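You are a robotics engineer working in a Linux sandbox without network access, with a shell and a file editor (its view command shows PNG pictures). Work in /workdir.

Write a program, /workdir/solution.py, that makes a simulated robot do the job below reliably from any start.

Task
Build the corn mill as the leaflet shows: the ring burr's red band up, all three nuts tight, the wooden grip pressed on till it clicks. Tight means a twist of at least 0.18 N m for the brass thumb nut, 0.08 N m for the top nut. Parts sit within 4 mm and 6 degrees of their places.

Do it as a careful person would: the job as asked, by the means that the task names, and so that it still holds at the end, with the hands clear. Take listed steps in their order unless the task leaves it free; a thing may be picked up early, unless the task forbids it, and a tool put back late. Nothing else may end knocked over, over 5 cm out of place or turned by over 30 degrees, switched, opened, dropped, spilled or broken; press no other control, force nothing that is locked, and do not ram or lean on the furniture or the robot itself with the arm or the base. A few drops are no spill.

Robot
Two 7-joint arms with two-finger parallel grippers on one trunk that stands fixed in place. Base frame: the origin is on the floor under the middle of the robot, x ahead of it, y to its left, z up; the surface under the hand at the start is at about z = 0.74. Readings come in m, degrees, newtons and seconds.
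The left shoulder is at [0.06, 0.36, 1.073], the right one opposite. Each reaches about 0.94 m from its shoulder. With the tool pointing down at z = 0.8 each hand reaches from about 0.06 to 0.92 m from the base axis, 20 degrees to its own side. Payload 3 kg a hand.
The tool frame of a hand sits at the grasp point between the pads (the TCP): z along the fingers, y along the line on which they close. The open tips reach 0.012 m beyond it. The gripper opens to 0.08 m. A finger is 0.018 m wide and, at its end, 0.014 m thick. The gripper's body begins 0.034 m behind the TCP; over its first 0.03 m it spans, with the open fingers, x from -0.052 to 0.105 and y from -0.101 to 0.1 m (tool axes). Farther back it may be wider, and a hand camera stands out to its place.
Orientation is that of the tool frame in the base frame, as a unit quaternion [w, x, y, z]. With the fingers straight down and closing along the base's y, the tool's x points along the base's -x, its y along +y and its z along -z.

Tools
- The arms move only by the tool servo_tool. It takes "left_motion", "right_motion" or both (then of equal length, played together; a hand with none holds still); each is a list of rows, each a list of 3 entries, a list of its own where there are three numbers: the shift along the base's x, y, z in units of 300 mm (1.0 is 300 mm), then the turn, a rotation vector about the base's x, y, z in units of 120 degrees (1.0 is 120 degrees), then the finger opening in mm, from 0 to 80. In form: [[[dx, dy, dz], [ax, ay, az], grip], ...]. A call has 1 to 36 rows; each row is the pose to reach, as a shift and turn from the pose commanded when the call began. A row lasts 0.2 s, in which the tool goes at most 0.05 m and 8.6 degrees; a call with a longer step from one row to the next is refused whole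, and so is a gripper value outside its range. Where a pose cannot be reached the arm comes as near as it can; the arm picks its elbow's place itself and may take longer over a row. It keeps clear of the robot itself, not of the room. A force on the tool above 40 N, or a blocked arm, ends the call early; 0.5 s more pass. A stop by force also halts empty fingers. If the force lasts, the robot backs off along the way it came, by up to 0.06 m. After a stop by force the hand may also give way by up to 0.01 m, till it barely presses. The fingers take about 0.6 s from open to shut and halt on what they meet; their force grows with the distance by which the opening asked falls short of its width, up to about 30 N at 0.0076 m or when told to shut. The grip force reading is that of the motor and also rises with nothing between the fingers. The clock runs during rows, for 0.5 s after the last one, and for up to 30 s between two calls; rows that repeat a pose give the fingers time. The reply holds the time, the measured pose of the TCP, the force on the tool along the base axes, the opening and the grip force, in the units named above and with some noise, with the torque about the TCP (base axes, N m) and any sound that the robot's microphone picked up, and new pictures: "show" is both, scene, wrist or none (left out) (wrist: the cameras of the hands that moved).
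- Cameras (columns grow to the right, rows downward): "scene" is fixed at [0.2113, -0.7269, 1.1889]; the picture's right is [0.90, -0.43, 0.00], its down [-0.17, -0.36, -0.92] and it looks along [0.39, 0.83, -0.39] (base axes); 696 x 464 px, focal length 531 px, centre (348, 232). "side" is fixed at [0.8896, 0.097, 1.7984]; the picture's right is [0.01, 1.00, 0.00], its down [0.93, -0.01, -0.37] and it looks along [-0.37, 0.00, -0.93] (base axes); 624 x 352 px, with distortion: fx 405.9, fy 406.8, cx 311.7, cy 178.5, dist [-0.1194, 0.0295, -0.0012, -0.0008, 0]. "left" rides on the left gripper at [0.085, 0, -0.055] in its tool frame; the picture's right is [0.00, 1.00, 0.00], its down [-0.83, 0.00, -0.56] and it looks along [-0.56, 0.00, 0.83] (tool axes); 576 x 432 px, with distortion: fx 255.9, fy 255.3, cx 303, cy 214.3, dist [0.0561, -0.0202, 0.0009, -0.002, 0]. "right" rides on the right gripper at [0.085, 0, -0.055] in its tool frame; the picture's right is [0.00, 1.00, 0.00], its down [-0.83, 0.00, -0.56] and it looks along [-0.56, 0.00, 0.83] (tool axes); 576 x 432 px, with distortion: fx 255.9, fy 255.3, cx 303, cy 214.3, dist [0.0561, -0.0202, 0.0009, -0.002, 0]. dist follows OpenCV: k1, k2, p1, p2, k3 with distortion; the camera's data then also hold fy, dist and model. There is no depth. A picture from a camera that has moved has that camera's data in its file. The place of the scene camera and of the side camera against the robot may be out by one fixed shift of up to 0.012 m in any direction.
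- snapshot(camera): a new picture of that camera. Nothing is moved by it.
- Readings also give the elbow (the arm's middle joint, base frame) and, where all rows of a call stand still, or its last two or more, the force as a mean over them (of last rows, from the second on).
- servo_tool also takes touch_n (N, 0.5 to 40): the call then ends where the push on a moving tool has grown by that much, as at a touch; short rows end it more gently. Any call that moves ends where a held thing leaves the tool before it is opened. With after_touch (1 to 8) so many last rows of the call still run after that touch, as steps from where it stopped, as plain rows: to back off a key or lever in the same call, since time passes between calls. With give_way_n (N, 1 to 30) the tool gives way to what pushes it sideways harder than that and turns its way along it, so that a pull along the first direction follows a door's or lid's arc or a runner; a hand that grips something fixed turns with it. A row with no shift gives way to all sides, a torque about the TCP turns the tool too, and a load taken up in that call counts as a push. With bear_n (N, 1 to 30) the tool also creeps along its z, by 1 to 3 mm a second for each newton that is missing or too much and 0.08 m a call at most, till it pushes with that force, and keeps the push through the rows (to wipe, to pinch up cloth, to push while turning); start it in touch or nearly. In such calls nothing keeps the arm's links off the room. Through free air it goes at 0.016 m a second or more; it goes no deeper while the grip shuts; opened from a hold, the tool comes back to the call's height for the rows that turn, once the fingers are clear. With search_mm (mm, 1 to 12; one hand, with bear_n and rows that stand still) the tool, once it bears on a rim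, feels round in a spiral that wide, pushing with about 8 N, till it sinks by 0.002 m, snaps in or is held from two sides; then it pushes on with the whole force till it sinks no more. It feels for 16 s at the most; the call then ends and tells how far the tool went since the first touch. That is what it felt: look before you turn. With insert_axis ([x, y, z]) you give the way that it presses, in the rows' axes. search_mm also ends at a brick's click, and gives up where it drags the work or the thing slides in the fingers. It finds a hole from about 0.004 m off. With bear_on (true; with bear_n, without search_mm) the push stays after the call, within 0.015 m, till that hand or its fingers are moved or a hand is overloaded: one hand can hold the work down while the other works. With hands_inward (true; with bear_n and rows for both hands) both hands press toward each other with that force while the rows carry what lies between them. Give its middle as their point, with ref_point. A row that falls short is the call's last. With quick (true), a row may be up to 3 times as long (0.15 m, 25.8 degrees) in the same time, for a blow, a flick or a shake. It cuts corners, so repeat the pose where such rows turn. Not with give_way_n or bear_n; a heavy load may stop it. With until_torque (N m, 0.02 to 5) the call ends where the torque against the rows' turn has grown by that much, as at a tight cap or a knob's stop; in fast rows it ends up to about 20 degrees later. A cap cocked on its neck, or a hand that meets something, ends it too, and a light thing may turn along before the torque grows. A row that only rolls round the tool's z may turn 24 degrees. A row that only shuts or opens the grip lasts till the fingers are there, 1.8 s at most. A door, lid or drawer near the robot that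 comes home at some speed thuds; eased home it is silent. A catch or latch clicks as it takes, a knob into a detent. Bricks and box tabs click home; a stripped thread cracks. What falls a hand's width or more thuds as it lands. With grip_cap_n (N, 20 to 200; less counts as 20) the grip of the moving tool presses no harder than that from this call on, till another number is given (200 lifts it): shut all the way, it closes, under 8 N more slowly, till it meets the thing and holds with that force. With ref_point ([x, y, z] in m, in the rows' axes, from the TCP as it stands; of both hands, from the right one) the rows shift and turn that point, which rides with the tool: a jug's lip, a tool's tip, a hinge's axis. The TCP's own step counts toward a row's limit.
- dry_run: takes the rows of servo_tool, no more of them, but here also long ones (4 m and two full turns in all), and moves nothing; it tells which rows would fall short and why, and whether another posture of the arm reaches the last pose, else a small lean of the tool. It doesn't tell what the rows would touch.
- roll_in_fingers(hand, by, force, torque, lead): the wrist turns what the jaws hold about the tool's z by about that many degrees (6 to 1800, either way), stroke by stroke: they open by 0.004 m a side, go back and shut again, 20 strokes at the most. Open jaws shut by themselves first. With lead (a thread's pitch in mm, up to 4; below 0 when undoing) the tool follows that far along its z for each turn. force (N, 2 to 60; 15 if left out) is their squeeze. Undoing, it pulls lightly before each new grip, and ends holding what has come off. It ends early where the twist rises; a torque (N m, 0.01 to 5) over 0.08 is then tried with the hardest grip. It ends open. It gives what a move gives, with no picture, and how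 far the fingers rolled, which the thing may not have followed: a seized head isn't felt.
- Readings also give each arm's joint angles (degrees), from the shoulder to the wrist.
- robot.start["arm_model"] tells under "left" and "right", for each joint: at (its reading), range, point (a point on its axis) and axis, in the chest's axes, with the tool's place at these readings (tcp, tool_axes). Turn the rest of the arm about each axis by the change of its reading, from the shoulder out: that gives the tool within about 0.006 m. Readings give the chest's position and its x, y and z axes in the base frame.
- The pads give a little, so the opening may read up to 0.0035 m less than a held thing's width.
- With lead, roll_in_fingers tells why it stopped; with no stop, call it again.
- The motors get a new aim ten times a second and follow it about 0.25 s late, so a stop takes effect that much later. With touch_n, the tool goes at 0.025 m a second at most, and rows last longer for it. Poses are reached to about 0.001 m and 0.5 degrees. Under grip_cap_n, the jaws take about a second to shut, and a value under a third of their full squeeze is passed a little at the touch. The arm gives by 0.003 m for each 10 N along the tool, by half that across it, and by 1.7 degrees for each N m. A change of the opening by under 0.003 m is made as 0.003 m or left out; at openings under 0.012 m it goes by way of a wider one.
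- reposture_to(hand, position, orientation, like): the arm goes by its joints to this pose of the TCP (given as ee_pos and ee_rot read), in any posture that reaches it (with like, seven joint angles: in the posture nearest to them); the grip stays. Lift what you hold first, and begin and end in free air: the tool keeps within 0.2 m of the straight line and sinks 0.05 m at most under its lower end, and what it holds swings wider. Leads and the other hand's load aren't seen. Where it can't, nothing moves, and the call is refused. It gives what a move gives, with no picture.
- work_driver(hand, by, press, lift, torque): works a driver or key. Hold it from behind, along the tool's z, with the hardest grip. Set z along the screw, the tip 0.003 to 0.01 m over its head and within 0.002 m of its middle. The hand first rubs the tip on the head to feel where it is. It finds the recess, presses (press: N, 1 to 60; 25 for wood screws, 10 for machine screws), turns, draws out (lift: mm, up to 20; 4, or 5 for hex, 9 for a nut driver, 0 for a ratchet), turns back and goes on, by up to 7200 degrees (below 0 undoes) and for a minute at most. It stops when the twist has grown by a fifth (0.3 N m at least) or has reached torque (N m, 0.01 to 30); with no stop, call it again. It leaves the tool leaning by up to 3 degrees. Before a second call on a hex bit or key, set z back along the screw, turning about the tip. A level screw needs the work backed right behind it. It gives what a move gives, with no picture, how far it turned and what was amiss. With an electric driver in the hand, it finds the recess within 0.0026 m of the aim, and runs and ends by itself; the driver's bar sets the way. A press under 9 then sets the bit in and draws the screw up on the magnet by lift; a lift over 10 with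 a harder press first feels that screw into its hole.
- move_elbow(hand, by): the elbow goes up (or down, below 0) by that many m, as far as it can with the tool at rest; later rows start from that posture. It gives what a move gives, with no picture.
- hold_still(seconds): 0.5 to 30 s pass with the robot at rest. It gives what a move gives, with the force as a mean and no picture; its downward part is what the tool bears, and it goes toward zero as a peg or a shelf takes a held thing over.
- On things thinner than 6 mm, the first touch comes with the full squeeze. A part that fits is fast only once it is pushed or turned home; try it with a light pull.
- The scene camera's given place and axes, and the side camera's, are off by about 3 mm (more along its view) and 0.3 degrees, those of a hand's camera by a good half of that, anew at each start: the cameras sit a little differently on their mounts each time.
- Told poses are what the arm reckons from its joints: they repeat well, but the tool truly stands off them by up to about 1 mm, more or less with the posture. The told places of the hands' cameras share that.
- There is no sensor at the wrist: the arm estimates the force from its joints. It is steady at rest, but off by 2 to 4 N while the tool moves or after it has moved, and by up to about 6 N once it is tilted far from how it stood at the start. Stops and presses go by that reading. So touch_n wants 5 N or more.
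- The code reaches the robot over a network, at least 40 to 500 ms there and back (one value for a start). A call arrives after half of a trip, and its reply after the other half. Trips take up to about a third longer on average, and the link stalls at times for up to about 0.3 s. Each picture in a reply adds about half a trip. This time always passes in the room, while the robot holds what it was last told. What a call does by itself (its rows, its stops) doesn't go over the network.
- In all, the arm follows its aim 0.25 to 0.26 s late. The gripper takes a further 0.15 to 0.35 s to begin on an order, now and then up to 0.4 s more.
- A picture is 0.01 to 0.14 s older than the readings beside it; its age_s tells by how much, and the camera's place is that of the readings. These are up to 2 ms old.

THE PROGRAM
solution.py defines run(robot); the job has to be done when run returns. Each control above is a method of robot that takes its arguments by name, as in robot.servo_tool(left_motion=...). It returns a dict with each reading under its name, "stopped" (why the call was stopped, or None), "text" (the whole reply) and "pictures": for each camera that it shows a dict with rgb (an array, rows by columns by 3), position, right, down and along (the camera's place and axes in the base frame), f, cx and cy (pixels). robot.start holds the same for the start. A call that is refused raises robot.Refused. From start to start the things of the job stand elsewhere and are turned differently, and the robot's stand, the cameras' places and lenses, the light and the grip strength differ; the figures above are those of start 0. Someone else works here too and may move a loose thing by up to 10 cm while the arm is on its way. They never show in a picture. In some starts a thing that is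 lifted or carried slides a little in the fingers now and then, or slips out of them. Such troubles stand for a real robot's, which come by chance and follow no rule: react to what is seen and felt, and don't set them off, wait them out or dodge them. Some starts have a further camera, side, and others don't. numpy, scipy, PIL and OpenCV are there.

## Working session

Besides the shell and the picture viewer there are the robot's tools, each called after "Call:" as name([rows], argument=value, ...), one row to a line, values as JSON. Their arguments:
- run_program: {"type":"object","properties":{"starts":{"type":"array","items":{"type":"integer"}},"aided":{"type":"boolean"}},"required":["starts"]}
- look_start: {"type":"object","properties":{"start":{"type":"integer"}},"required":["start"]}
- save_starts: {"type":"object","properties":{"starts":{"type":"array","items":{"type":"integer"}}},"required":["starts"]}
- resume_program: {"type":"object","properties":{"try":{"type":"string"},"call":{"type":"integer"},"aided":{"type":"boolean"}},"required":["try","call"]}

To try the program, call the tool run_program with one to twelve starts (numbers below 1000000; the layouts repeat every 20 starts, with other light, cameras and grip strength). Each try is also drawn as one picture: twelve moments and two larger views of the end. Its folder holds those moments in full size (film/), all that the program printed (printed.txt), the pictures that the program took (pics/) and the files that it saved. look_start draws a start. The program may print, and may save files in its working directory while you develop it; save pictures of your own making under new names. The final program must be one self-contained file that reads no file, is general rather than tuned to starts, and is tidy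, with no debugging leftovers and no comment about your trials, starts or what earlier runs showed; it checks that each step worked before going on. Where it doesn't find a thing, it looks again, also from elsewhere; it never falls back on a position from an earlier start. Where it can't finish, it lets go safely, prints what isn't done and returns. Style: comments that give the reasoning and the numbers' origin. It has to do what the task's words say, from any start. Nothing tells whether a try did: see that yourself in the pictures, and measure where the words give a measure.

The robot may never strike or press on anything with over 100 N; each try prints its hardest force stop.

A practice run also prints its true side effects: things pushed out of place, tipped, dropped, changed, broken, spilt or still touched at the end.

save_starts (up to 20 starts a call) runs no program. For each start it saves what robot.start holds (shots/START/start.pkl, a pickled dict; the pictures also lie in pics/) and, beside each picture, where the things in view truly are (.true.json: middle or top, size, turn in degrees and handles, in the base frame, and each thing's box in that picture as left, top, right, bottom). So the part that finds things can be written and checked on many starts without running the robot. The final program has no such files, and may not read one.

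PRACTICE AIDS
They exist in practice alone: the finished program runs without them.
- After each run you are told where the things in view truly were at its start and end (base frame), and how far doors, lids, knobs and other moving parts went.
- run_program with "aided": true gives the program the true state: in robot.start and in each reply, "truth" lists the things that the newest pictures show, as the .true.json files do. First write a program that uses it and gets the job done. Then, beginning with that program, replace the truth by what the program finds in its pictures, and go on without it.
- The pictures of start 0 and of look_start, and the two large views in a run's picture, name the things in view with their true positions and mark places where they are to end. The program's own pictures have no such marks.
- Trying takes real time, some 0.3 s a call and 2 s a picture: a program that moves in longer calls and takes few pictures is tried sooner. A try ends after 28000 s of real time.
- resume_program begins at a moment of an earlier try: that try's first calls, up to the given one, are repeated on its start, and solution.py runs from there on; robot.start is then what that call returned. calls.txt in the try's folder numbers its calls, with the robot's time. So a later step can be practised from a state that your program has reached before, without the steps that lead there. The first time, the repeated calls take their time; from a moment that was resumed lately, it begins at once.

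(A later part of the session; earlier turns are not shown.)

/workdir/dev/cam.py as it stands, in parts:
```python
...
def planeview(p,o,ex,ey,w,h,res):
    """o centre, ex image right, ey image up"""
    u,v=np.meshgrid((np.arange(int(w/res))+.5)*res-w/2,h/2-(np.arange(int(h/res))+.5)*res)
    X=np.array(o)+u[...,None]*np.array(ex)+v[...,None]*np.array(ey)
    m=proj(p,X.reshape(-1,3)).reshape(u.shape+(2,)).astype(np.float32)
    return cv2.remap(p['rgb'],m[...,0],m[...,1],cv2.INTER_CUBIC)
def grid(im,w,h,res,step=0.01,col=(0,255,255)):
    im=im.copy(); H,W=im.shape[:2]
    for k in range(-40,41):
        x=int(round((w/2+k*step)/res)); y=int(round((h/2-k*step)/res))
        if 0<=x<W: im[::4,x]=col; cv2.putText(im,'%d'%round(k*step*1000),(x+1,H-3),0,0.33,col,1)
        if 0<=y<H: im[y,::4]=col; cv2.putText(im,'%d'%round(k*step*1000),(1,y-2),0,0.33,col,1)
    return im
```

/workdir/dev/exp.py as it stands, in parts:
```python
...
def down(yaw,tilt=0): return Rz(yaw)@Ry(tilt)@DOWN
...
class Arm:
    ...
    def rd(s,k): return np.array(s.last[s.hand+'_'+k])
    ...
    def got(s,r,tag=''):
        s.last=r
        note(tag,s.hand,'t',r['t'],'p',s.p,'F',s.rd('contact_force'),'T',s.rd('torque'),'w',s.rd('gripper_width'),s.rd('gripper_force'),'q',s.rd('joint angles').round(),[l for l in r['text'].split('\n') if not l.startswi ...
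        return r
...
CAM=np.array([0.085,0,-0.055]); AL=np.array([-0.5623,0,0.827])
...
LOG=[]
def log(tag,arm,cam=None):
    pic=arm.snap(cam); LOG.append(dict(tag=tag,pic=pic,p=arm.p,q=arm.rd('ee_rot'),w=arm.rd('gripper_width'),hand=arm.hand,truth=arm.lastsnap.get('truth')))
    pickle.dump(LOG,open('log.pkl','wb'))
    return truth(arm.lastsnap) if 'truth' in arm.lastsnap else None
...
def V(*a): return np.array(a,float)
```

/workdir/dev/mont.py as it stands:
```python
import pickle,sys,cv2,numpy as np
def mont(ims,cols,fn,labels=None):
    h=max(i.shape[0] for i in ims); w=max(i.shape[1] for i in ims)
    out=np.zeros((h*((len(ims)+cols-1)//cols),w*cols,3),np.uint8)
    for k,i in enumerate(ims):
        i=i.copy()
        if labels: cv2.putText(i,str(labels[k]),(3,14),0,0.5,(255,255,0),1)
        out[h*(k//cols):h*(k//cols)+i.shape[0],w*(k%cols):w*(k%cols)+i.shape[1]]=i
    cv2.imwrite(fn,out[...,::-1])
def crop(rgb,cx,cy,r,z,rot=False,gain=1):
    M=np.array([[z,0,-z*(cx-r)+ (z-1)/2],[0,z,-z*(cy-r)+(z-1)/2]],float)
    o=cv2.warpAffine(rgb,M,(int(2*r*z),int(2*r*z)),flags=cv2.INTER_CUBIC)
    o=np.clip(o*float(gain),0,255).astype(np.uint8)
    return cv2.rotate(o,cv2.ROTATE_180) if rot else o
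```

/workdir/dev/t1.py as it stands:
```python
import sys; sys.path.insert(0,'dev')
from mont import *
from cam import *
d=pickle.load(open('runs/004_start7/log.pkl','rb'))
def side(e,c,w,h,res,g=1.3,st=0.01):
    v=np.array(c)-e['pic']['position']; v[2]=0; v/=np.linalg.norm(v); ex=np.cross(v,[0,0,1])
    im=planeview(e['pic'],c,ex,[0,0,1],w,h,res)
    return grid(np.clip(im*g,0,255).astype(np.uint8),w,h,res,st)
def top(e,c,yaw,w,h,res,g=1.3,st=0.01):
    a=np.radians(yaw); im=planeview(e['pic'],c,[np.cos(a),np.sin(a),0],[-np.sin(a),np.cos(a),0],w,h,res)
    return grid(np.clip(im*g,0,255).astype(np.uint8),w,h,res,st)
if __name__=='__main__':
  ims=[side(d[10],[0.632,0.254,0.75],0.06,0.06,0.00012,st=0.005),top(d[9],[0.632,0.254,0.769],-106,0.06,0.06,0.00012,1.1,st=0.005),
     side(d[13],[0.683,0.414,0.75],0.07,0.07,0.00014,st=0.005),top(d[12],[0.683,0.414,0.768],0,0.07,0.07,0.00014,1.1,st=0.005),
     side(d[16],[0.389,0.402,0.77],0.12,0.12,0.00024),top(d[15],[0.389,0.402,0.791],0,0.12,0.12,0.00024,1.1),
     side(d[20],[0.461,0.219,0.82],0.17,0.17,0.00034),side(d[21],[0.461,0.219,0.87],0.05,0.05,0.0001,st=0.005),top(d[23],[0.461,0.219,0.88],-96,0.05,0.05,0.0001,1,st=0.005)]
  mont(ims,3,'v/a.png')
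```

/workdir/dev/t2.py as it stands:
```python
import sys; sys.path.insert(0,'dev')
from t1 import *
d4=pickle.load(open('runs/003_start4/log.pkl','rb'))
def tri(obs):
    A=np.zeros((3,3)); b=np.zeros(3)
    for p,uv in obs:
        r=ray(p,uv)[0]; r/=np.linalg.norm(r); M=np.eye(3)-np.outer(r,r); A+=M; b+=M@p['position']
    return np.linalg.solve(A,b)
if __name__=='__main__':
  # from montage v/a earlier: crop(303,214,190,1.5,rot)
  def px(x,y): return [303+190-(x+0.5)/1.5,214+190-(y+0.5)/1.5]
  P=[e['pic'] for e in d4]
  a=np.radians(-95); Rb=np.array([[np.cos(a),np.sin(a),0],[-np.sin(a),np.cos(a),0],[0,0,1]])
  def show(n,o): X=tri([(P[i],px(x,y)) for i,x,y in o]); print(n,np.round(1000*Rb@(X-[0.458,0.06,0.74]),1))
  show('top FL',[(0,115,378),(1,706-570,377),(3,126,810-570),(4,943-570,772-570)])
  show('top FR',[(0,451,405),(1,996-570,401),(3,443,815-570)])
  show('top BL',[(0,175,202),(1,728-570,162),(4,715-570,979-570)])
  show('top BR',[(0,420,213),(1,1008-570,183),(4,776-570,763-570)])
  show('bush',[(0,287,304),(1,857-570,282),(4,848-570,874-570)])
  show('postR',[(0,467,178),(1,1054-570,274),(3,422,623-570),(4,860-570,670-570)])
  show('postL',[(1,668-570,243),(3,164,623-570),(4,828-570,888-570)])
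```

```bash
cd /workdir; cat > dev/t6.py <<'EOF'
import sys; sys.path.insert(0,'dev')
from t2 import *
d5=pickle.load(open('runs/005_start15/log.pkl','rb'))
ims=[side(d4[29],[0.567,-0.157,0.75],0.04,0.04,0.0001,st=0.005),side(d4[32],[0.275,0.114,0.75],0.04,0.04,0.0001,1.6,st=0.005),side(d4[33],[0.293,-0.182,0.75],0.06,0.06,0.00015,2,st=0.005),side(d4[38],[0.575,-0.096,0.76],0.05,0.05,0.000125,st=0.005),
 side(d[20],[0.389,0.402,0.765],0.12,0.12,0.0003), side(d5[0],[0.565,0.371,0.765],0.12,0.12,0.0003,1.6), side(d4[10],[0.343,0.338,0.76],0.16,0.16,0.0004), side(d4[26],[0.449,-0.181+0.04,0.755],0.04,0.04,0.0001,st=0.005)]
mont(ims,4,'v/a.png')
a=cv2.imread('v/a.png')[...,::-1]
b=np.vstack([np.hstack([top(d4[25],[0.449,-0.181,0.75],88,0.12,0.04,0.00015,1),top(d4[22],[0.677,-0.204,0.752],-71,0.16,0.0533,0.0002,1.3)[:266]])])
cv2.imwrite('v/a.png',np.vstack([a,b])[...,::-1])
EOF
python3 dev/t6.py
```

```text
(no output)
```

View /workdir/v/a.png

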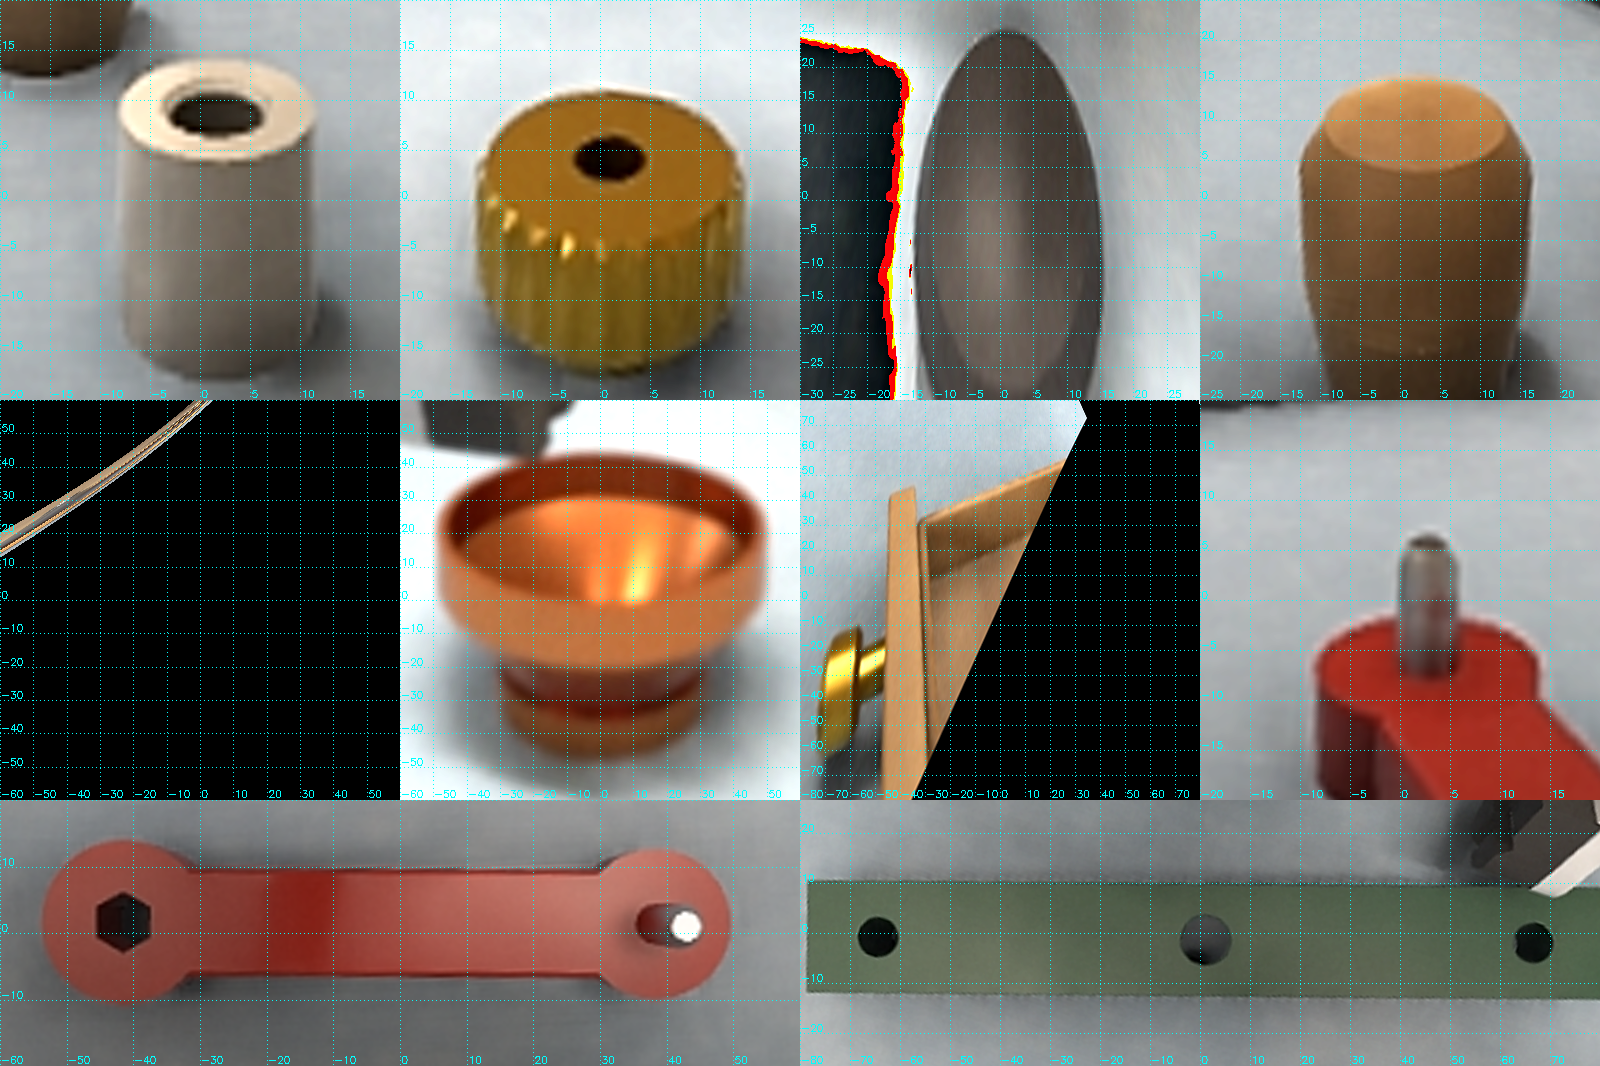

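```bash
cd /workdir; cat dev/exp.py > solution.py; cat >> solution.py <<'EOF'
def run(robot):
    L=Arm(robot,'left'); Rr=Arm(robot,'right')
    for cam,tilt in (((0.45,0.28,1.15),25),((0.62,0.17,1.16),40)):
        rows={}
        for A,s in((L,1),(Rr,-1)):
            R=down(0,tilt); p=V(cam[0],s*cam[1],cam[2])-R@CAM
            d=p-A.p; rv=Rot.from_matrix(R@A.R.T).as_rotvec(degrees=True)
            rows[A.hand+'_motion']=[[list(d*(i+1)/8/0.3),list(rv*(i+1)/8/120),80.] for i in range(8)]
        r=robot.servo_tool(**rows,show='wrist')
        for A in(L,Rr):
            A.got(r); LOG.append(dict(tag='survey',pic=r['pictures'][A.hand],p=A.p,q=A.rd('ee_rot'),w=A.rd('gripper_width'),hand=A.hand))
    pickle.dump(LOG,open('log.pkl','wb'))
EOF
```

```text
(no output)
```

Call:
run_program(starts=[0,1,2,3,5,8,10,13])

```text
start 0: the program ran to its end; ended at 5 s after 2 calls; force stops 0; side effects: none; picture: runs/007_start0/film.png
truly, at the start (base frame, m): mill body middle [0.555, 0.115, 0.82], turned 174.0 degrees; meal drawer middle [0.473, 0.332, 0.758], turned -72.0 degrees; spindle middle [0.64, 0.309, 0.818], turned -86.0 degrees; cone burr middle [0.687, 0.221, 0.754], turned -90.0 degrees; ring burr middle [0.667, 0.418, 0.754], turned -93.0 degrees; copper hopper middle [0.506, 0.472, 0.765], turned 157.0 degrees; bridge middle [0.735, -0.196, 0.746], turned 172.0 degrees; spacer middle [0.716, -0.02, 0.75], turned 178.0 degrees; crank middle [0.677, -0.281, 0.751], turned -18.0 degrees; brass thumb nut middle [0.64, -0.114, 0.747], turned -38.0 degrees; brass thumb nut middle [0.403, 0.014, 0.747], turned -115.0 degrees; top nut middle [0.533, -0.339, 0.75], turned 128.0 degrees; wooden grip middle [0.514, -0.11, 0.756], turned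 -75.0 degrees; peg block middle [0.64, 0.309, 0.75], turned -86.0 degrees; mill leaflet middle [0.875, 0.091, 0.873], turned -89.0 degrees
truly, at the end (base frame, m): mill body middle [0.555, 0.115, 0.82], turned 174.0 degrees; meal drawer middle [0.473, 0.332, 0.758], turned -72.0 degrees; spindle middle [0.64, 0.309, 0.818], turned -86.0 degrees; cone burr middle [0.687, 0.221, 0.754], turned -90.0 degrees; ring burr middle [0.667, 0.418, 0.754], turned -93.0 degrees; copper hopper middle [0.506, 0.472, 0.765], turned 157.0 degrees; bridge middle [0.735, -0.196, 0.746], turned 172.0 degrees; spacer middle [0.716, -0.02, 0.75], turned 178.0 degrees; crank middle [0.677, -0.281, 0.751], turned -18.0 degrees; brass thumb nut middle [0.64, -0.114, 0.747], turned -38.0 degrees; brass thumb nut middle [0.403, 0.014, 0.747], turned -115.0 degrees; top nut middle [0.533, -0.339, 0.75], turned 128.0 degrees; wooden grip middle [0.514, -0.11, 0.756], turned -75.0 degrees; mill leaflet middle [0.875, 0.091, 0.873], turned -89.0 degrees; peg block middle [0.64, 0.309, 0.75], turned -86.0 degrees

start 1: the program ran to its end; ended at 6 s after 2 calls; force stops 0; side effects: none; picture: runs/007_start1/film.png
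truly, at the start (base frame, m): mill body middle [0.458, 0.007, 0.82], turned -91.0 degrees; meal drawer middle [0.293, 0.251, 0.758], turned 83.0 degrees; spindle middle [0.486, 0.219, 0.818], turned -90.0 degrees; cone burr middle [0.424, 0.468, 0.754], turned 38.0 degrees; ring burr middle [0.581, 0.278, 0.754], turned 139.0 degrees; copper hopper middle [0.293, 0.437, 0.765], turned 152.0 degrees; bridge middle [0.529, -0.229, 0.746], turned 9.0 degrees; spacer middle [0.53, 0.142, 0.75], turned -107.0 degrees; crank middle [0.296, 0.033, 0.751], turned 138.0 degrees; brass thumb nut middle [0.315, -0.11, 0.747], turned -178.0 degrees; brass thumb nut middle [0.309, 0.127, 0.747], turned 132.0 degrees; top nut middle [0.609, -0.16, 0.75], turned 163.0 degrees; wooden grip middle [0.404, -0.208, 0.756], turned -22.0 degrees; peg block middle [0.486, 0.219, 0.75], turned -90.0 degrees; mill leaflet middle [0.764, 0.002, 0.873], turned -85.0 degrees
truly, at the end (base frame, m): mill body middle [0.458, 0.007, 0.82], turned -91.0 degrees; meal drawer middle [0.293, 0.251, 0.758], turned 83.0 degrees; spindle middle [0.486, 0.219, 0.818], turned -90.0 degrees; cone burr middle [0.424, 0.468, 0.754], turned 38.0 degrees; ring burr middle [0.581, 0.278, 0.754], turned 139.0 degrees; copper hopper middle [0.293, 0.437, 0.765], turned 152.0 degrees; bridge middle [0.529, -0.229, 0.746], turned 9.0 degrees; spacer middle [0.53, 0.142, 0.75], turned -107.0 degrees; crank middle [0.296, 0.033, 0.751], turned 138.0 degrees; brass thumb nut middle [0.315, -0.11, 0.747], turned -178.0 degrees; brass thumb nut middle [0.309, 0.127, 0.747], turned 132.0 degrees; top nut middle [0.609, -0.16, 0.75], turned 163.0 degrees; wooden grip middle [0.404, -0.208, 0.756], turned -22.0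 degrees; mill leaflet middle [0.764, 0.002, 0.873], turned -85.0 degrees; peg block middle [0.486, 0.219, 0.75], turned -90.0 degrees

start 2: the program ran to its end; ended at 5 s after 2 calls; force stops 0; side effects: none; picture: runs/007_start2/film.png
truly, at the start (base frame, m): mill body middle [0.406, -0.009, 0.82], turned -91.0 degrees; meal drawer middle [0.339, 0.179, 0.758], turned -71.0 degrees; spindle middle [0.496, 0.136, 0.818], turned -97.0 degrees; cone burr middle [0.504, 0.263, 0.754], turned 67.0 degrees; ring burr middle [0.56, 0.339, 0.754], turned -98.0 degrees; copper hopper middle [0.379, 0.322, 0.765], turned 179.0 degrees; bridge middle [0.57, -0.27, 0.746], turned -148.0 degrees; spacer middle [0.231, -0.155, 0.75], turned -178.0 degrees; crank middle [0.392, -0.173, 0.751], turned -179.0 degrees; brass thumb nut middle [0.454, -0.264, 0.747], turned 28.0 degrees; brass thumb nut middle [0.242, -0.05, 0.747], turned -37.0 degrees; top nut middle [0.283, -0.285, 0.75], turned 64.0 degrees; wooden grip middle [0.385, -0.237, 0.756], turned 137.0 degrees; peg block middle [0.496, 0.136, 0.75], turned -97.0 degrees; mill leaflet middle [0.715, 0.036, 0.873], turned -108.0 degrees
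truly, at the end (base frame, m): mill body middle [0.406, -0.009, 0.82], turned -91.0 degrees; meal drawer middle [0.339, 0.179, 0.758], turned -71.0 degrees; spindle middle [0.496, 0.136, 0.818], turned -97.0 degrees; cone burr middle [0.504, 0.263, 0.754], turned 67.0 degrees; ring burr middle [0.56, 0.339, 0.754], turned -98.0 degrees; copper hopper middle [0.379, 0.322, 0.765], turned 179.0 degrees; bridge middle [0.57, -0.27, 0.746], turned -148.0 degrees; spacer middle [0.231, -0.155, 0.75], turned -178.0 degrees; crank middle [0.392, -0.173, 0.751], turned -179.0 degrees; brass thumb nut middle [0.454, -0.264, 0.747], turned 28.0 degrees; brass thumb nut middle [0.242, -0.05, 0.747], turned -37.0 degrees; top nut middle [0.283, -0.285, 0.75], turned 64.0 degrees; wooden grip middle [0.385, -0.237, 0.756], turned 137.0 degrees; mill leaflet middle [0.715, 0.036, 0.873], turned -108.0 degrees; peg block middle [0.496, 0.136, 0.75], turned -97.0 degrees

start 3: the program ran to its end; ended at 5 s after 2 calls; force stops 0; side effects: none; picture: runs/007_start3/film.png
truly, at the start (base frame, m): mill body middle [0.552, -0.12, 0.82], turned 84.0 degrees; meal drawer middle [0.448, 0.108, 0.758], turned -67.0 degrees; spindle middle [0.667, 0.102, 0.818], turned -72.0 degrees; cone burr middle [0.708, 0.009, 0.754], turned -158.0 degrees; ring burr middle [0.655, 0.249, 0.754], turned 133.0 degrees; copper hopper middle [0.483, 0.283, 0.765], turned 157.0 degrees; bridge middle [0.783, -0.329, 0.746], turned -168.0 degrees; spacer middle [0.684, -0.087, 0.75], turned -171.0 degrees; crank middle [0.63, -0.458, 0.751], turned 119.0 degrees; brass thumb nut middle [0.377, -0.086, 0.747], turned 60.0 degrees; brass thumb nut middle [0.407, -0.256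, 0.747], turned -71.0 degrees; top nut middle [0.325, -0.025, 0.75], turned 67.0 degrees; wooden grip middle [0.394, -0.404, 0.756], turned 1.0 degrees; peg block middle [0.667, 0.102, 0.75], turned -72.0 degrees
truly, at the end (base frame, m): mill body middle [0.552, -0.12, 0.82], turned 84.0 degrees; meal drawer middle [0.448, 0.108, 0.758], turned -67.0 degrees; spindle middle [0.667, 0.102, 0.818], turned -72.0 degrees; cone burr middle [0.708, 0.009, 0.754], turned -158.0 degrees; ring burr middle [0.655, 0.249, 0.754], turned 133.0 degrees; copper hopper middle [0.483, 0.283, 0.765], turned 157.0 degrees; bridge middle [0.783, -0.329, 0.746], turned -168.0 degrees; spacer middle [0.684, -0.087, 0.75], turned -171.0 degrees; crank middle [0.63, -0.458, 0.751], turned 119.0 degrees; brass thumb nut middle [0.377, -0.086, 0.747], turned 60.0 degrees; brass thumb nut middle [0.407, -0.256, 0.747], turned -71.0 degrees; top nut middle [0.325, -0.025, 0.75], turned 67.0 degrees; wooden grip middle [0.394, -0.404, 0.756], turned 1.0 degrees; peg block middle [0.667, 0.102, 0.75], turned -72.0 degrees; mill leaflet middle [0.85, -0.059, 0.873], turned -88.0 degrees

start 5: the program ran to its end; ended at 5 s after 2 calls; force stops 0; side effects: none; picture: runs/007_start5/film.png
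truly, at the start (base frame, m): mill body middle [0.412, 0.09, 0.82], turned -84.0 degrees; meal drawer middle [0.299, 0.245, 0.758], turned -92.0 degrees; spindle middle [0.472, 0.273, 0.818], turned -56.0 degrees; cone burr middle [0.56, 0.242, 0.754], turned -155.0 degrees; ring burr middle [0.418, 0.446, 0.754], turned -138.0 degrees; copper hopper middle [0.29, 0.432, 0.765], turned 96.0 degrees; bridge middle [0.568, 0.035, 0.746], turned -111.0 degrees; spacer middle [0.593, 0.177, 0.75], turned 83.0 degrees; crank middle [0.464, -0.076, 0.751], turned 97.0 degrees; brass thumb nut middle [0.264, 0.008, 0.747], turned -56.0 degrees; brass thumb nut middle [0.238, -0.083, 0.747], turned 141.0 degrees; top nut middle [0.365, -0.283, 0.75], turned -53.0 degrees; wooden grip middle [0.402, -0.193, 0.756], turned -77.0 degrees; peg block middle [0.472, 0.273, 0.75], turned -56.0 degrees; mill leaflet middle [0.736, 0.063, 0.873], turned -89.0 degrees
truly, at the end (base frame, m): mill body middle [0.412, 0.09, 0.82], turned -84.0 degrees; meal drawer middle [0.299, 0.245, 0.758], turned -92.0 degrees; spindle middle [0.472, 0.273, 0.818], turned -56.0 degrees; cone burr middle [0.56, 0.242, 0.754], turned -155.0 degrees; ring burr middle [0.418, 0.446, 0.754], turned -138.0 degrees; copper hopper middle [0.29, 0.432, 0.765], turned 96.0 degrees; bridge middle [0.568, 0.035, 0.746], turned -111.0 degrees; spacer middle [0.593, 0.177, 0.75], turned 83.0 degrees; crank middle [0.464, -0.076, 0.751], turned 97.0 degrees; brass thumb nut middle [0.264, 0.008, 0.747], turned -56.0 degrees; brass thumb nut middle [0.238, -0.083, 0.747], turned 141.0 degrees; top nut middle [0.365, -0.283, 0.75], turned -53.0 degrees; wooden grip middle [0.402, -0.193, 0.756], turned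 -77.0 degrees; mill leaflet middle [0.736, 0.063, 0.873], turned -89.0 degrees; peg block middle [0.472, 0.273, 0.75], turned -56.0 degrees

start 8: the program ran to its end; ended at 6 s after 2 calls; force stops 0; side effects: none; picture: runs/007_start8/film.png
truly, at the start (base frame, m): mill body middle [0.421, -0.03, 0.82], turned -90.0 degrees; meal drawer middle [0.398, 0.16, 0.758], turned -148.0 degrees; spindle middle [0.54, 0.142, 0.818], turned -77.0 degrees; cone burr middle [0.576, 0.303, 0.754], turned -12.0 degrees; ring burr middle [0.646, 0.197, 0.754], turned -127.0 degrees; copper hopper middle [0.339, 0.347, 0.765], turned -45.0 degrees; bridge middle [0.361, -0.364, 0.746], turned -166.0 degrees; spacer middle [0.249, -0.163, 0.75], turned 112.0 degrees; crank middle [0.267, -0.035, 0.751], turned -41.0 degrees; brass thumb nut middle [0.345, -0.215, 0.747], turned 112.0 degrees; brass thumb nut middle [0.31, -0.278, 0.747], turned -167.0 degrees; top nut middle [0.446, -0.162, 0.75], turned -26.0 degrees; wooden grip middle [0.438, -0.235, 0.756], turned 88.0 degrees; peg block middle [0.54, 0.142, 0.75], turned -77.0 degrees; mill leaflet middle [0.689, -0.138, 0.873], turned -96.0 degrees
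truly, at the end (base frame, m): mill body middle [0.421, -0.03, 0.82], turned -90.0 degrees; meal drawer middle [0.398, 0.16, 0.758], turned -148.0 degrees; spindle middle [0.54, 0.142, 0.818], turned -77.0 degrees; cone burr middle [0.576, 0.303, 0.754], turned -12.0 degrees; ring burr middle [0.646, 0.197, 0.754], turned -127.0 degrees; copper hopper middle [0.339, 0.347, 0.765], turned -45.0 degrees; bridge middle [0.361, -0.364, 0.746], turned -166.0 degrees; spacer middle [0.249, -0.163, 0.75], turned 112.0 degrees; crank middle [0.267, -0.035, 0.751], turned -41.0 degrees; brass thumb nut middle [0.345, -0.215, 0.747], turned 112.0 degrees; brass thumb nut middle [0.31, -0.278, 0.747], turned -167.0 degrees; top nut middle [0.446, -0.162, 0.75], turned -26.0 degrees; wooden grip middle [0.438, -0.235, 0.756], turned 88.0 degrees; mill leaflet middle [0.689, -0.138, 0.873], turned -96.0 degrees; peg block middle [0.54, 0.142, 0.75], turned -77.0 degrees

start 10: the program ran to its end; ended at 6 s after 2 calls; force stops 0; side effects: none; picture: runs/007_start10/film.png
truly, at the start (base frame, m): mill body middle [0.417, -0.025, 0.82], turned 116.0 degrees; meal drawer middle [0.302, 0.19, 0.758], turned -92.0 degrees; spindle middle [0.513, 0.154, 0.818], turned -76.0 degrees; cone burr middle [0.469, 0.368, 0.754], turned -165.0 degrees; ring burr middle [0.574, 0.271, 0.754], turned 4.0 degrees; copper hopper middle [0.306, 0.328, 0.765], turned 74.0 degrees; bridge middle [0.553, -0.379, 0.746], turned 18.0 degrees; spacer middle [0.507, -0.246, 0.75], turned 84.0 degrees; crank middle [0.548, -0.255, 0.751], turned -90.0 degrees; brass thumb nut middle [0.248, -0.02, 0.747], turned -97.0 degrees; brass thumb nut middle [0.413, -0.199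, 0.747], turned -179.0 degrees; top nut middle [0.287, -0.287, 0.75], turned 78.0 degrees; wooden grip middle [0.333, -0.21, 0.756], turned 129.0 degrees; peg block middle [0.513, 0.154, 0.75], turned -76.0 degrees; mill leaflet middle [0.742, -0.109, 0.873], turned -90.0 degrees
truly, at the end (base frame, m): mill body middle [0.417, -0.025, 0.82], turned 116.0 degrees; meal drawer middle [0.302, 0.19, 0.758], turned -92.0 degrees; spindle middle [0.513, 0.154, 0.818], turned -76.0 degrees; cone burr middle [0.469, 0.368, 0.754], turned -165.0 degrees; ring burr middle [0.574, 0.271, 0.754], turned 4.0 degrees; copper hopper middle [0.306, 0.328, 0.765], turned 74.0 degrees; bridge middle [0.553, -0.379, 0.746], turned 18.0 degrees; spacer middle [0.507, -0.246, 0.75], turned 84.0 degrees; crank middle [0.548, -0.255, 0.751], turned -90.0 degrees; brass thumb nut middle [0.248, -0.02, 0.747], turned -97.0 degrees; brass thumb nut middle [0.413, -0.199, 0.747], turned -179.0 degrees; top nut middle [0.287, -0.287, 0.75], turned 78.0 degrees; wooden grip middle [0.333, -0.21, 0.756], turned 129.0 degrees; mill leaflet middle [0.742, -0.109, 0.873], turned -90.0 degrees; peg block middle [0.513, 0.154, 0.75], turned -76.0 degrees

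start 13: the program ran to its end; ended at 5 s after 2 calls; force stops 0; side effects: none; picture: runs/007_start13/film.png
truly, at the start (base frame, m): mill body middle [0.529, -0.036, 0.82], turned -108.0 degrees; meal drawer middle [0.518, 0.176, 0.758], turned -68.0 degrees; spindle middle [0.682, 0.155, 0.818], turned -113.0 degrees; cone burr middle [0.7, 0.072, 0.754], turned -159.0 degrees; ring burr middle [0.738, 0.256, 0.754], turned -87.0 degrees; copper hopper middle [0.549, 0.311, 0.765], turned -73.0 degrees; bridge middle [0.71, -0.065, 0.746], turned 69.0 degrees; spacer middle [0.606, -0.185, 0.75], turned 77.0 degrees; crank middle [0.589, -0.309, 0.751], turned -117.0 degrees; brass thumb nut middle [0.415, -0.292, 0.747], turned -21.0 degrees; brass thumb nut middle [0.543, -0.185, 0.747], turned 136.0 degrees; top nut middle [0.457, -0.189, 0.75], turned -147.0 degrees; wooden grip middle [0.604, -0.407, 0.756], turned -65.0 degrees; peg block middle [0.682, 0.155, 0.75], turned -113.0 degrees
truly, at the end (base frame, m): mill body middle [0.529, -0.036, 0.82], turned -108.0 degrees; meal drawer middle [0.518, 0.176, 0.758], turned -68.0 degrees; spindle middle [0.682, 0.155, 0.818], turned -113.0 degrees; cone burr middle [0.7, 0.072, 0.754], turned -159.0 degrees; ring burr middle [0.738, 0.256, 0.754], turned -87.0 degrees; copper hopper middle [0.549, 0.311, 0.765], turned -73.0 degrees; bridge middle [0.71, -0.065, 0.746], turned 69.0 degrees; spacer middle [0.606, -0.185, 0.75], turned 77.0 degrees; crank middle [0.589, -0.309, 0.751], turned -117.0 degrees; brass thumb nut middle [0.415, -0.292, 0.747], turned -21.0 degrees; brass thumb nut middle [0.543, -0.185, 0.747], turned 136.0 degrees; top nut middle [0.457, -0.189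, 0.75], turned -147.0 degrees; wooden grip middle [0.604, -0.407, 0.756], turned -65.0 degrees; peg block middle [0.682, 0.155, 0.75], turned -113.0 degrees; mill leaflet middle [0.906, -0.11, 0.873], turned -97.0 degrees
```

```bash
cd /workdir; ls runs; grep -l "\['" runs/*/notes.txt; python3 -c "
import sys,glob; sys.path.insert(0,'dev')
from mont import *
ims=[]
for s in (0,3,8):
    d=pickle.load(open(sorted(glob.glob('runs/*_start%d/log.pkl'%s))[-1],'rb'))
    ims+=[cv2.resize(e['pic']['rgb'][::-1,::-1],(432,324),interpolation=cv2.INTER_AREA) for e in d]
mont(ims,4,'v/a.png')
"
```

```text
002_start16
003_start4
004_start7
005_start15
006_start15
007_start0
007_start1
007_start10
007_start13
007_start2
007_start3
007_start5
007_start8
runs/005_start15/notes.txt
```

View /workdir/v/a.png

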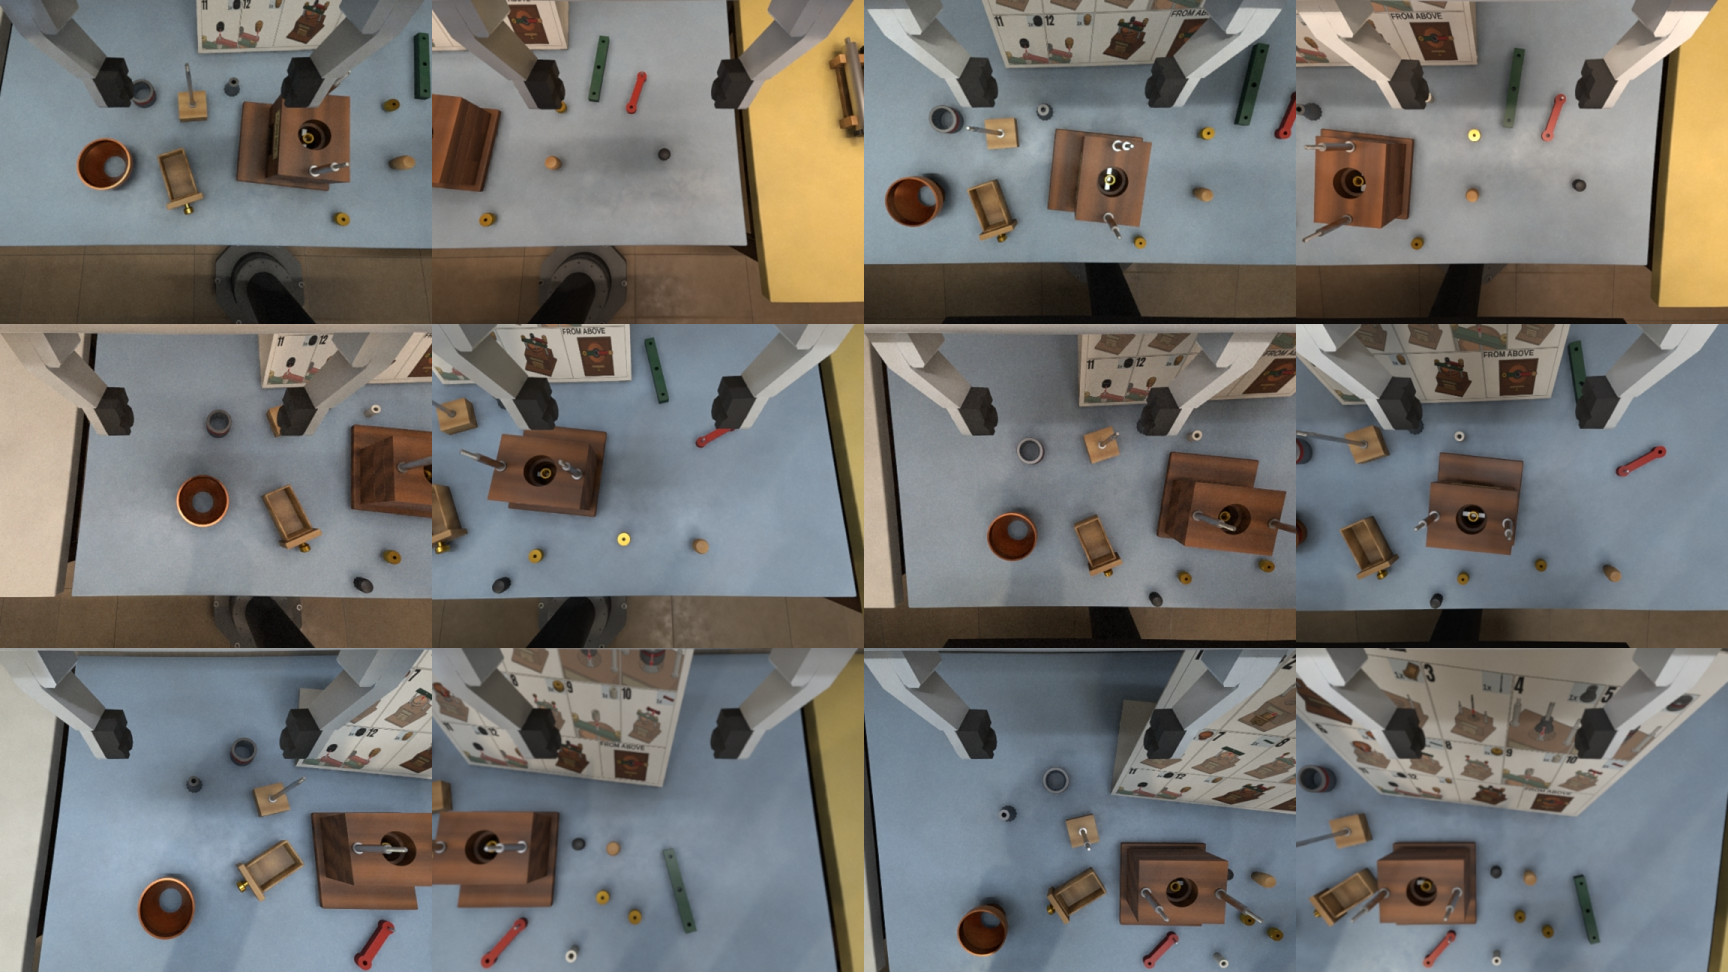

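```bash
cd /workdir; mkdir -p src; cat > src/a_geometry.py <<'EOF'
"""Build the corn mill of the leaflet with a two-armed robot."""
import math

import cv2
import numpy as np
from scipy import ndimage
from scipy.spatial.transform import Rotation

MM = 0.001
TABLE = 0.74  # height of the work top
UP = np.array([0.0, 0.0, 1.0])


# ---------------------------------------------------------------- poses (4 x 4 matrices, metres)

def turn(axis, degrees):
    """A pure rotation about one of the axes "x", "y", "z"."""
    pose = np.eye(4)
    pose[:3, :3] = Rotation.from_euler(axis, degrees, degrees=True).as_matrix()
    return pose


def shift(x=0.0, y=0.0, z=0.0):
    """A pure translation, given in mm like all sizes of the parts."""
    pose = np.eye(4)
    pose[:3, 3] = np.array([x, y, z]) * MM
    return pose


def moved(pose, offset):
    """The pose, shifted along the base's axes."""
    result = pose.copy()
    result[:3, 3] += offset
    return result


def raised(pose, mm):
    return moved(pose, UP * mm * MM)


def on_table(x, y, yaw=0.0):
    return moved(turn("z", yaw), [x, y, TABLE])


def inverse(pose):
    result = np.eye(4)
    result[:3, :3] = pose[:3, :3].T
    result[:3, 3] = -pose[:3, :3].T @ pose[:3, 3]
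    return result


def apply(pose, points):
    return points @ pose[:3, :3].T + pose[:3, 3]


def yaw_of(pose):
    return math.degrees(math.atan2(pose[1, 0], pose[0, 0]))


def lean_of(pose):
    """Degrees between the pose's z and the vertical."""
    return math.degrees(math.acos(np.clip(pose[2, 2], -1, 1)))


def wrap(degrees, period=360.0):
    return (degrees + period / 2) % period - period / 2


def rotation_between(start, end):
    """Rotation vector (degrees, base axes) that turns one pose's axes into the other's."""
    return Rotation.from_matrix(end[:3, :3] @ start[:3, :3].T).as_rotvec(degrees=True)


def gap(a, b):
    return float(np.linalg.norm(a[:3, 3] - b[:3, 3]))


def unit(vectors):
    return vectors / np.maximum(np.linalg.norm(vectors, axis=-1, keepdims=True), 1e-12)


def hand_down(yaw=0.0, tilt=0.0):
    """Fingers down; at yaw 0 the camera is on the robot's side. A positive tilt lifts the camera over the fingers."""
    return turn("z", yaw) @ turn("y", tilt + 180)


EOF
cat > src/b_shapes.py <<'EOF'
# ---------------------------------------------------------------- solids
# Each solid gives its signed distance (for clearances and for what hides what) and its edges as seen from an eye.

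def line(start, end, step):
    """Points along a straight edge, with their tangents."""
    start, end = np.asarray(start, float), np.asarray(end, float)
    count = max(1, round(np.linalg.norm(end - start) / step))
    share = (np.arange(count)[:, None] + 0.5) / count
    return np.c_[start + share * (end - start), np.tile(unit(end - start), (count, 1))]


class Box:
    def __init__(self, x, y, z):
        self.low, self.high = np.array([x, y, z], float).T * MM

    def distance(self, points):
        over = np.abs(points - (self.low + self.high) / 2) - (self.high - self.low) / 2
        return np.linalg.norm(np.maximum(over, 0), axis=-1) + np.minimum(over.max(-1), 0)

    def edges(self, eye, step):
        found = []
        for axis in range(3):
            for a in (self.low, self.high):
                for b in (self.low, self.high):
                    start = self.low.copy()
                    start[(axis + 1) % 3], start[(axis + 2) % 3] = a[(axis + 1) % 3], b[(axis + 2) % 3]
                    end = start.copy()
                    end[axis] = self.high[axis]
                    found.append(line(start, end, step))
        return np.vstack(found)


class Lathe:
    """A turned solid. Its closed profile of (radius, height) points runs up the outside and down the inside."""

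    def __init__(self, profile, at=np.eye(4)):
        self.profile = np.array(profile, float) * MM
        self.at, self.back = at, inverse(at)
        reach, bottom, top = self.profile[:, 0].max(), self.profile[:, 1].min(), self.profile[:, 1].max()
        corners = apply(at, np.array([[-reach, -reach, bottom], [reach, reach, top]]))
        self.low, self.high = corners.min(0), corners.max(0)
        sides = np.stack([self.profile, np.roll(self.profile, -1, 0)], 1)
        self.sides = sides[sides[:, :, 0].max(1) > 0]

    def distance(self, points):
        local = apply(self.back, points)
        r, z = np.hypot(local[..., 0], local[..., 1])[..., None], local[..., 2:]
        (r0, z0), (dr, dz) = self.sides[:, 0].T, (self.sides[:, 1] - self.sides[:, 0]).T
        share = np.clip(((r - r0) * dr + (z - z0) * dz) / (dr * dr + dz * dz), 0, 1)
        nearest = np.sqrt(((r - r0 - share * dr) ** 2 + (z - z0 - share * dz) ** 2).min(-1))
        crossed = ((z0 > z) != (z0 + dz > z)) & (r < r0 + (z - z0) * dr / np.where(dz == 0, 1, dz))
        return np.where(crossed.sum(-1) % 2, -nearest, nearest)

    def edges(self, eye, step):
        eye = apply(self.back, eye)
        found = []
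        for r, z in self.profile[self.profile[:, 0] > 0]:
            a = np.linspace(0, 2 * np.pi, max(8, round(2 * np.pi * r / step)), endpoint=False)
            found.append(np.c_[r * np.cos(a), r * np.sin(a), z + 0 * a, -np.sin(a), np.cos(a), 0 * a])
        for (r0, z0), (r1, z1) in self.sides[self.sides[:, 1, 1] - self.sides[:, 0, 1] > 1.5 * MM]:
            # The two lines along which the line of sight grazes this band of the outside.
            cosine = (r0 + (r1 - r0) / (z1 - z0) * (eye[2] - z0)) / max(np.hypot(eye[0], eye[1]), 1e-6)
            for sign in (-1, 1) if abs(cosine) < 1 else ():
                a = math.atan2(eye[1], eye[0]) + sign * math.acos(cosine)
                c, s = math.cos(a), math.sin(a)
                found.append(line([r0 * c, r0 * s, z0], [r1 * c, r1 * s, z1], step))
        found = np.vstack(found)
        return np.c_[apply(self.at, found[:, :3]), found[:, 3:] @ self.at[:3, :3].T]


class Hexagon:
    """An upright six-sided prism with two flats across x."""

    def __init__(self, across_flats, bottom, top):
        self.half, self.bottom, self.top = across_flats / 2 * MM, bottom * MM, top * MM
        angles = np.radians([0, 60, 120])
        self.normals = np.array([np.cos(angles), np.sin(angles)])

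    def distance(self, points):
        sideways = np.abs(points[..., :2] @ self.normals).max(-1) - self.half
        return np.maximum(sideways, np.maximum(self.bottom - points[..., 2], points[..., 2] - self.top))

    def edges(self, eye, step):
        angles = np.radians(np.arange(30, 391, 60))
        corners = np.c_[np.cos(angles), np.sin(angles)] * self.half / math.cos(math.pi / 6)
        return np.vstack([line([*a, z], [*b, z], step / 2)
                          for a, b in zip(corners, corners[1:]) for z in (self.bottom, self.top)])


def rod(radius, bottom, top, at=np.eye(4)):
    return Lathe([(0, bottom), (radius, bottom), (radius, top), (0, top)], at)


class Shape:
    """Solids, less holes, plus solids that stand in the holes."""

    def __init__(self, solids, holes=(), inserts=()):
        self.solids, self.holes, self.inserts = list(solids), list(holes), list(inserts)
        self.low = np.min([s.low for s in self.solids], 0)
        self.high = np.max([s.high for s in self.solids], 0)
        self.middle = (self.low + self.high) / 2
        self.radius = float(np.linalg.norm(self.high - self.low) / 2)

    def distance(self, points):
        result = np.min([s.distance(points) for s in self.solids], 0)
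        for hole in self.holes:
            # The 0.3 mm keep a hole that ends flush with a face from leaving a skin there.
            result = np.maximum(result, 0.3 * MM - hole.distance(points))
        for insert in self.inserts:
            result = np.minimum(result, insert.distance(points))
        return result

    def edges(self, eye, step):
        found = np.vstack([s.edges(eye, step) for s in self.solids + self.holes + self.inserts])
        return found[np.abs(self.distance(found[:, :3])) < 0.4 * MM]

    def hides(self, points, eye):
        """Which points are out of the eye's sight: each ray is walked in steps as long as its way is free."""
        way = unit(eye - points)
        with np.errstate(divide="ignore", invalid="ignore"):
            a, b = (self.low - points) / way, (self.high - points) / way
        walked = np.maximum(np.nanmax(np.minimum(a, b), 1), 1.2 * MM)
        leaves = np.minimum(np.nanmin(np.maximum(a, b), 1), np.linalg.norm(eye - points, axis=1))
        hidden = np.zeros(len(points), bool)
        for count in range(24):
            going = np.flatnonzero((walked < leaves) & ~hidden)
            if not len(going):
                break
            free = self.distance(points[going] + way[going] * walked[going, None])
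            hidden[going] = free < -0.1 * MM
            walked[going] += np.maximum(free, (1 + 0.25 * count) * MM)
        return hidden


# ---------------------------------------------------------------- the kit
# Sizes in mm, measured in close pictures. Each part's origin is at the bottom of its main axis. The body's x runs
# along its two posts and its drawer opening faces -y.

POST = 64  # the posts stand this far from the spindle
BODY = Shape(
    [Box((-88, 88), (-115, 70), (0, 14)), Box((-76, 76), (-58, 58), (14, 85))]
    + [Lathe([(0, 85), (9, 85), (9, 87), (6, 87), (6, 138), (2.7, 138), (2.7, 161), (0, 161)], shift(x))
       for x in (-POST, POST)],
    [Lathe([(0, 47), (22, 47), (22, 67), (27.7, 67), (27.7, 85), (0, 85)]), Box((-31, 31), (-58, 45), (14, 47))],
    [Lathe([(5.5, 50), (8.5, 50), (8.5, 65), (5.5, 65)])])
DRAWER = Shape(
    [Box((-27.5, 27.5), (0, 98), (0, 30)), Box((-36, 36), (-12, 0), (0, 36)),
     Lathe([(0, 12), (4, 12), (4, 22), (9, 22), (9, 32), (0, 32)], shift(z=18) @ turn("x", 90))],
    [Box((-24.5, 24.5), (3, 95), (3, 30))])
PEG_BLOCK = Shape([Box((-30, 30), (-30, 30), (0, 21))])
SPINDLE = Shape([Lathe([(0, 0), (4, 0), (4, 15), (8, 15), (8, 19), (4, 19), (4, 119), (3.75, 130), (2.7, 130),
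                        (2.7, 143), (0, 143)])])
CONE = Shape([Lathe([(0, 0), (17.5, 0), (11, 15), (11, 29), (0, 29)])], [Hexagon(9.8, 0, 29)])
RING = Shape([Lathe([(18, 0), (27, 0), (27, 28), (21, 28)])])
HOPPER = Shape([Lathe([(28, 0), (31, 0), (31, 12), (26, 12), (49, 36), (49, 51), (45.5, 51), (45.5, 37), (21, 12),
                       (21, 10), (28, 10)])])
BRIDGE = Shape([Box((-78, 78), (-11, 11), (0, 12))],
               [rod(5, 0, 12), rod(3.9, 0, 12, shift(-POST)), rod(3.9, 0, 12, shift(POST))])
THUMB_NUT = Shape([Lathe([(3.3, 0), (8, 0), (8, 3), (12.7, 3), (12.7, 15), (3.3, 15)])])
SPACER = Shape([Lathe([(4.8, 0), (9.5, 0), (9.5, 20), (5, 20)])])
CRANK_ARM = 77  # from the crank's hexagon to its peg
CRANK = Shape([rod(12, 0, 10), Box((0, CRANK_ARM), (-7.7, 7.7), (0, 10)), rod(11, 0, 10, shift(CRANK_ARM)),
               Lathe([(0, 10), (3, 10), (3, 19), (2.2, 22), (0, 22)], shift(CRANK_ARM))], [Hexagon(8, 0, 10)])
TOP_NUT = Shape([Lathe([(3, 0), (12, 0), (12.7, 16), (10.5, 20), (0, 20), (0, 14), (3, 14)])])
GRIP = Shape([Lathe([(3, 0), (9.5, 0), (12, 9), (14, 26), (11, 33), (0, 33), (0, 14), (3, 14)])])
# The leaflet is a board that leans back on a stand; its origin is the middle of its foot edge, its face looks to -y.
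LEAFLET_SLOPE = shift() @ turn("x", -25)


# ---------------------------------------------------------------- the hand (tool axes, mm)

def fingers(opening):
    """The two pads and the fingers behind them, for an opening in mm."""
    solids = []
    for side in (-1, 1):
        def across(near, far):
            return sorted([side * (opening / 2 + near), side * (opening / 2 + far)])
        solids += [Box((-9, 9), across(0, 14), (-9, 12)), Box((-9.5, 9.5), across(9, 21), (-19, -9)),
                   Box((-10.5, 10.5), across(14, 27), (-36, -19))]
    return solids


EOF
cat > dev/pad.py <<'EOF'
import sys,pickle; sys.path.insert(0,'dev')
from mont import *
from cam import *
N=np.array([[0,1,0],[-0.827,0,-0.5623],[-0.5623,0,0.827]])
ims=[]
d=pickle.load(open('runs/004_start7/log.pkl','rb'))
for e in (d[1],d[3]):
    p=dict(e['pic']); p.update(position=np.array([0.085,0,-0.055]),right=N[0],down=N[1],along=N[2])
    w=float(e['w'])/2
    im=planeview(p,[0.009,w+0.005,0],[0,1,0],[0,0,1],0.04,0.05,0.00008)
    ims.append(grid((255*(im/255.)**0.5).astype(np.uint8),0.04,0.05,0.00008,0.005))
e=d[4]; im=planeview(e['pic'],e['other'][0]+[0.015,0,0],[-1,0,0],[0,0,1],0.04,0.05,0.00008); ims.append(grid((255*(im/255.)**0.5).astype(np.uint8),0.04,0.05,0.00008,0.005))
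mont(ims,3,'v/a.png')
EOF
python3 dev/pad.py
```

```text
(no output)
```

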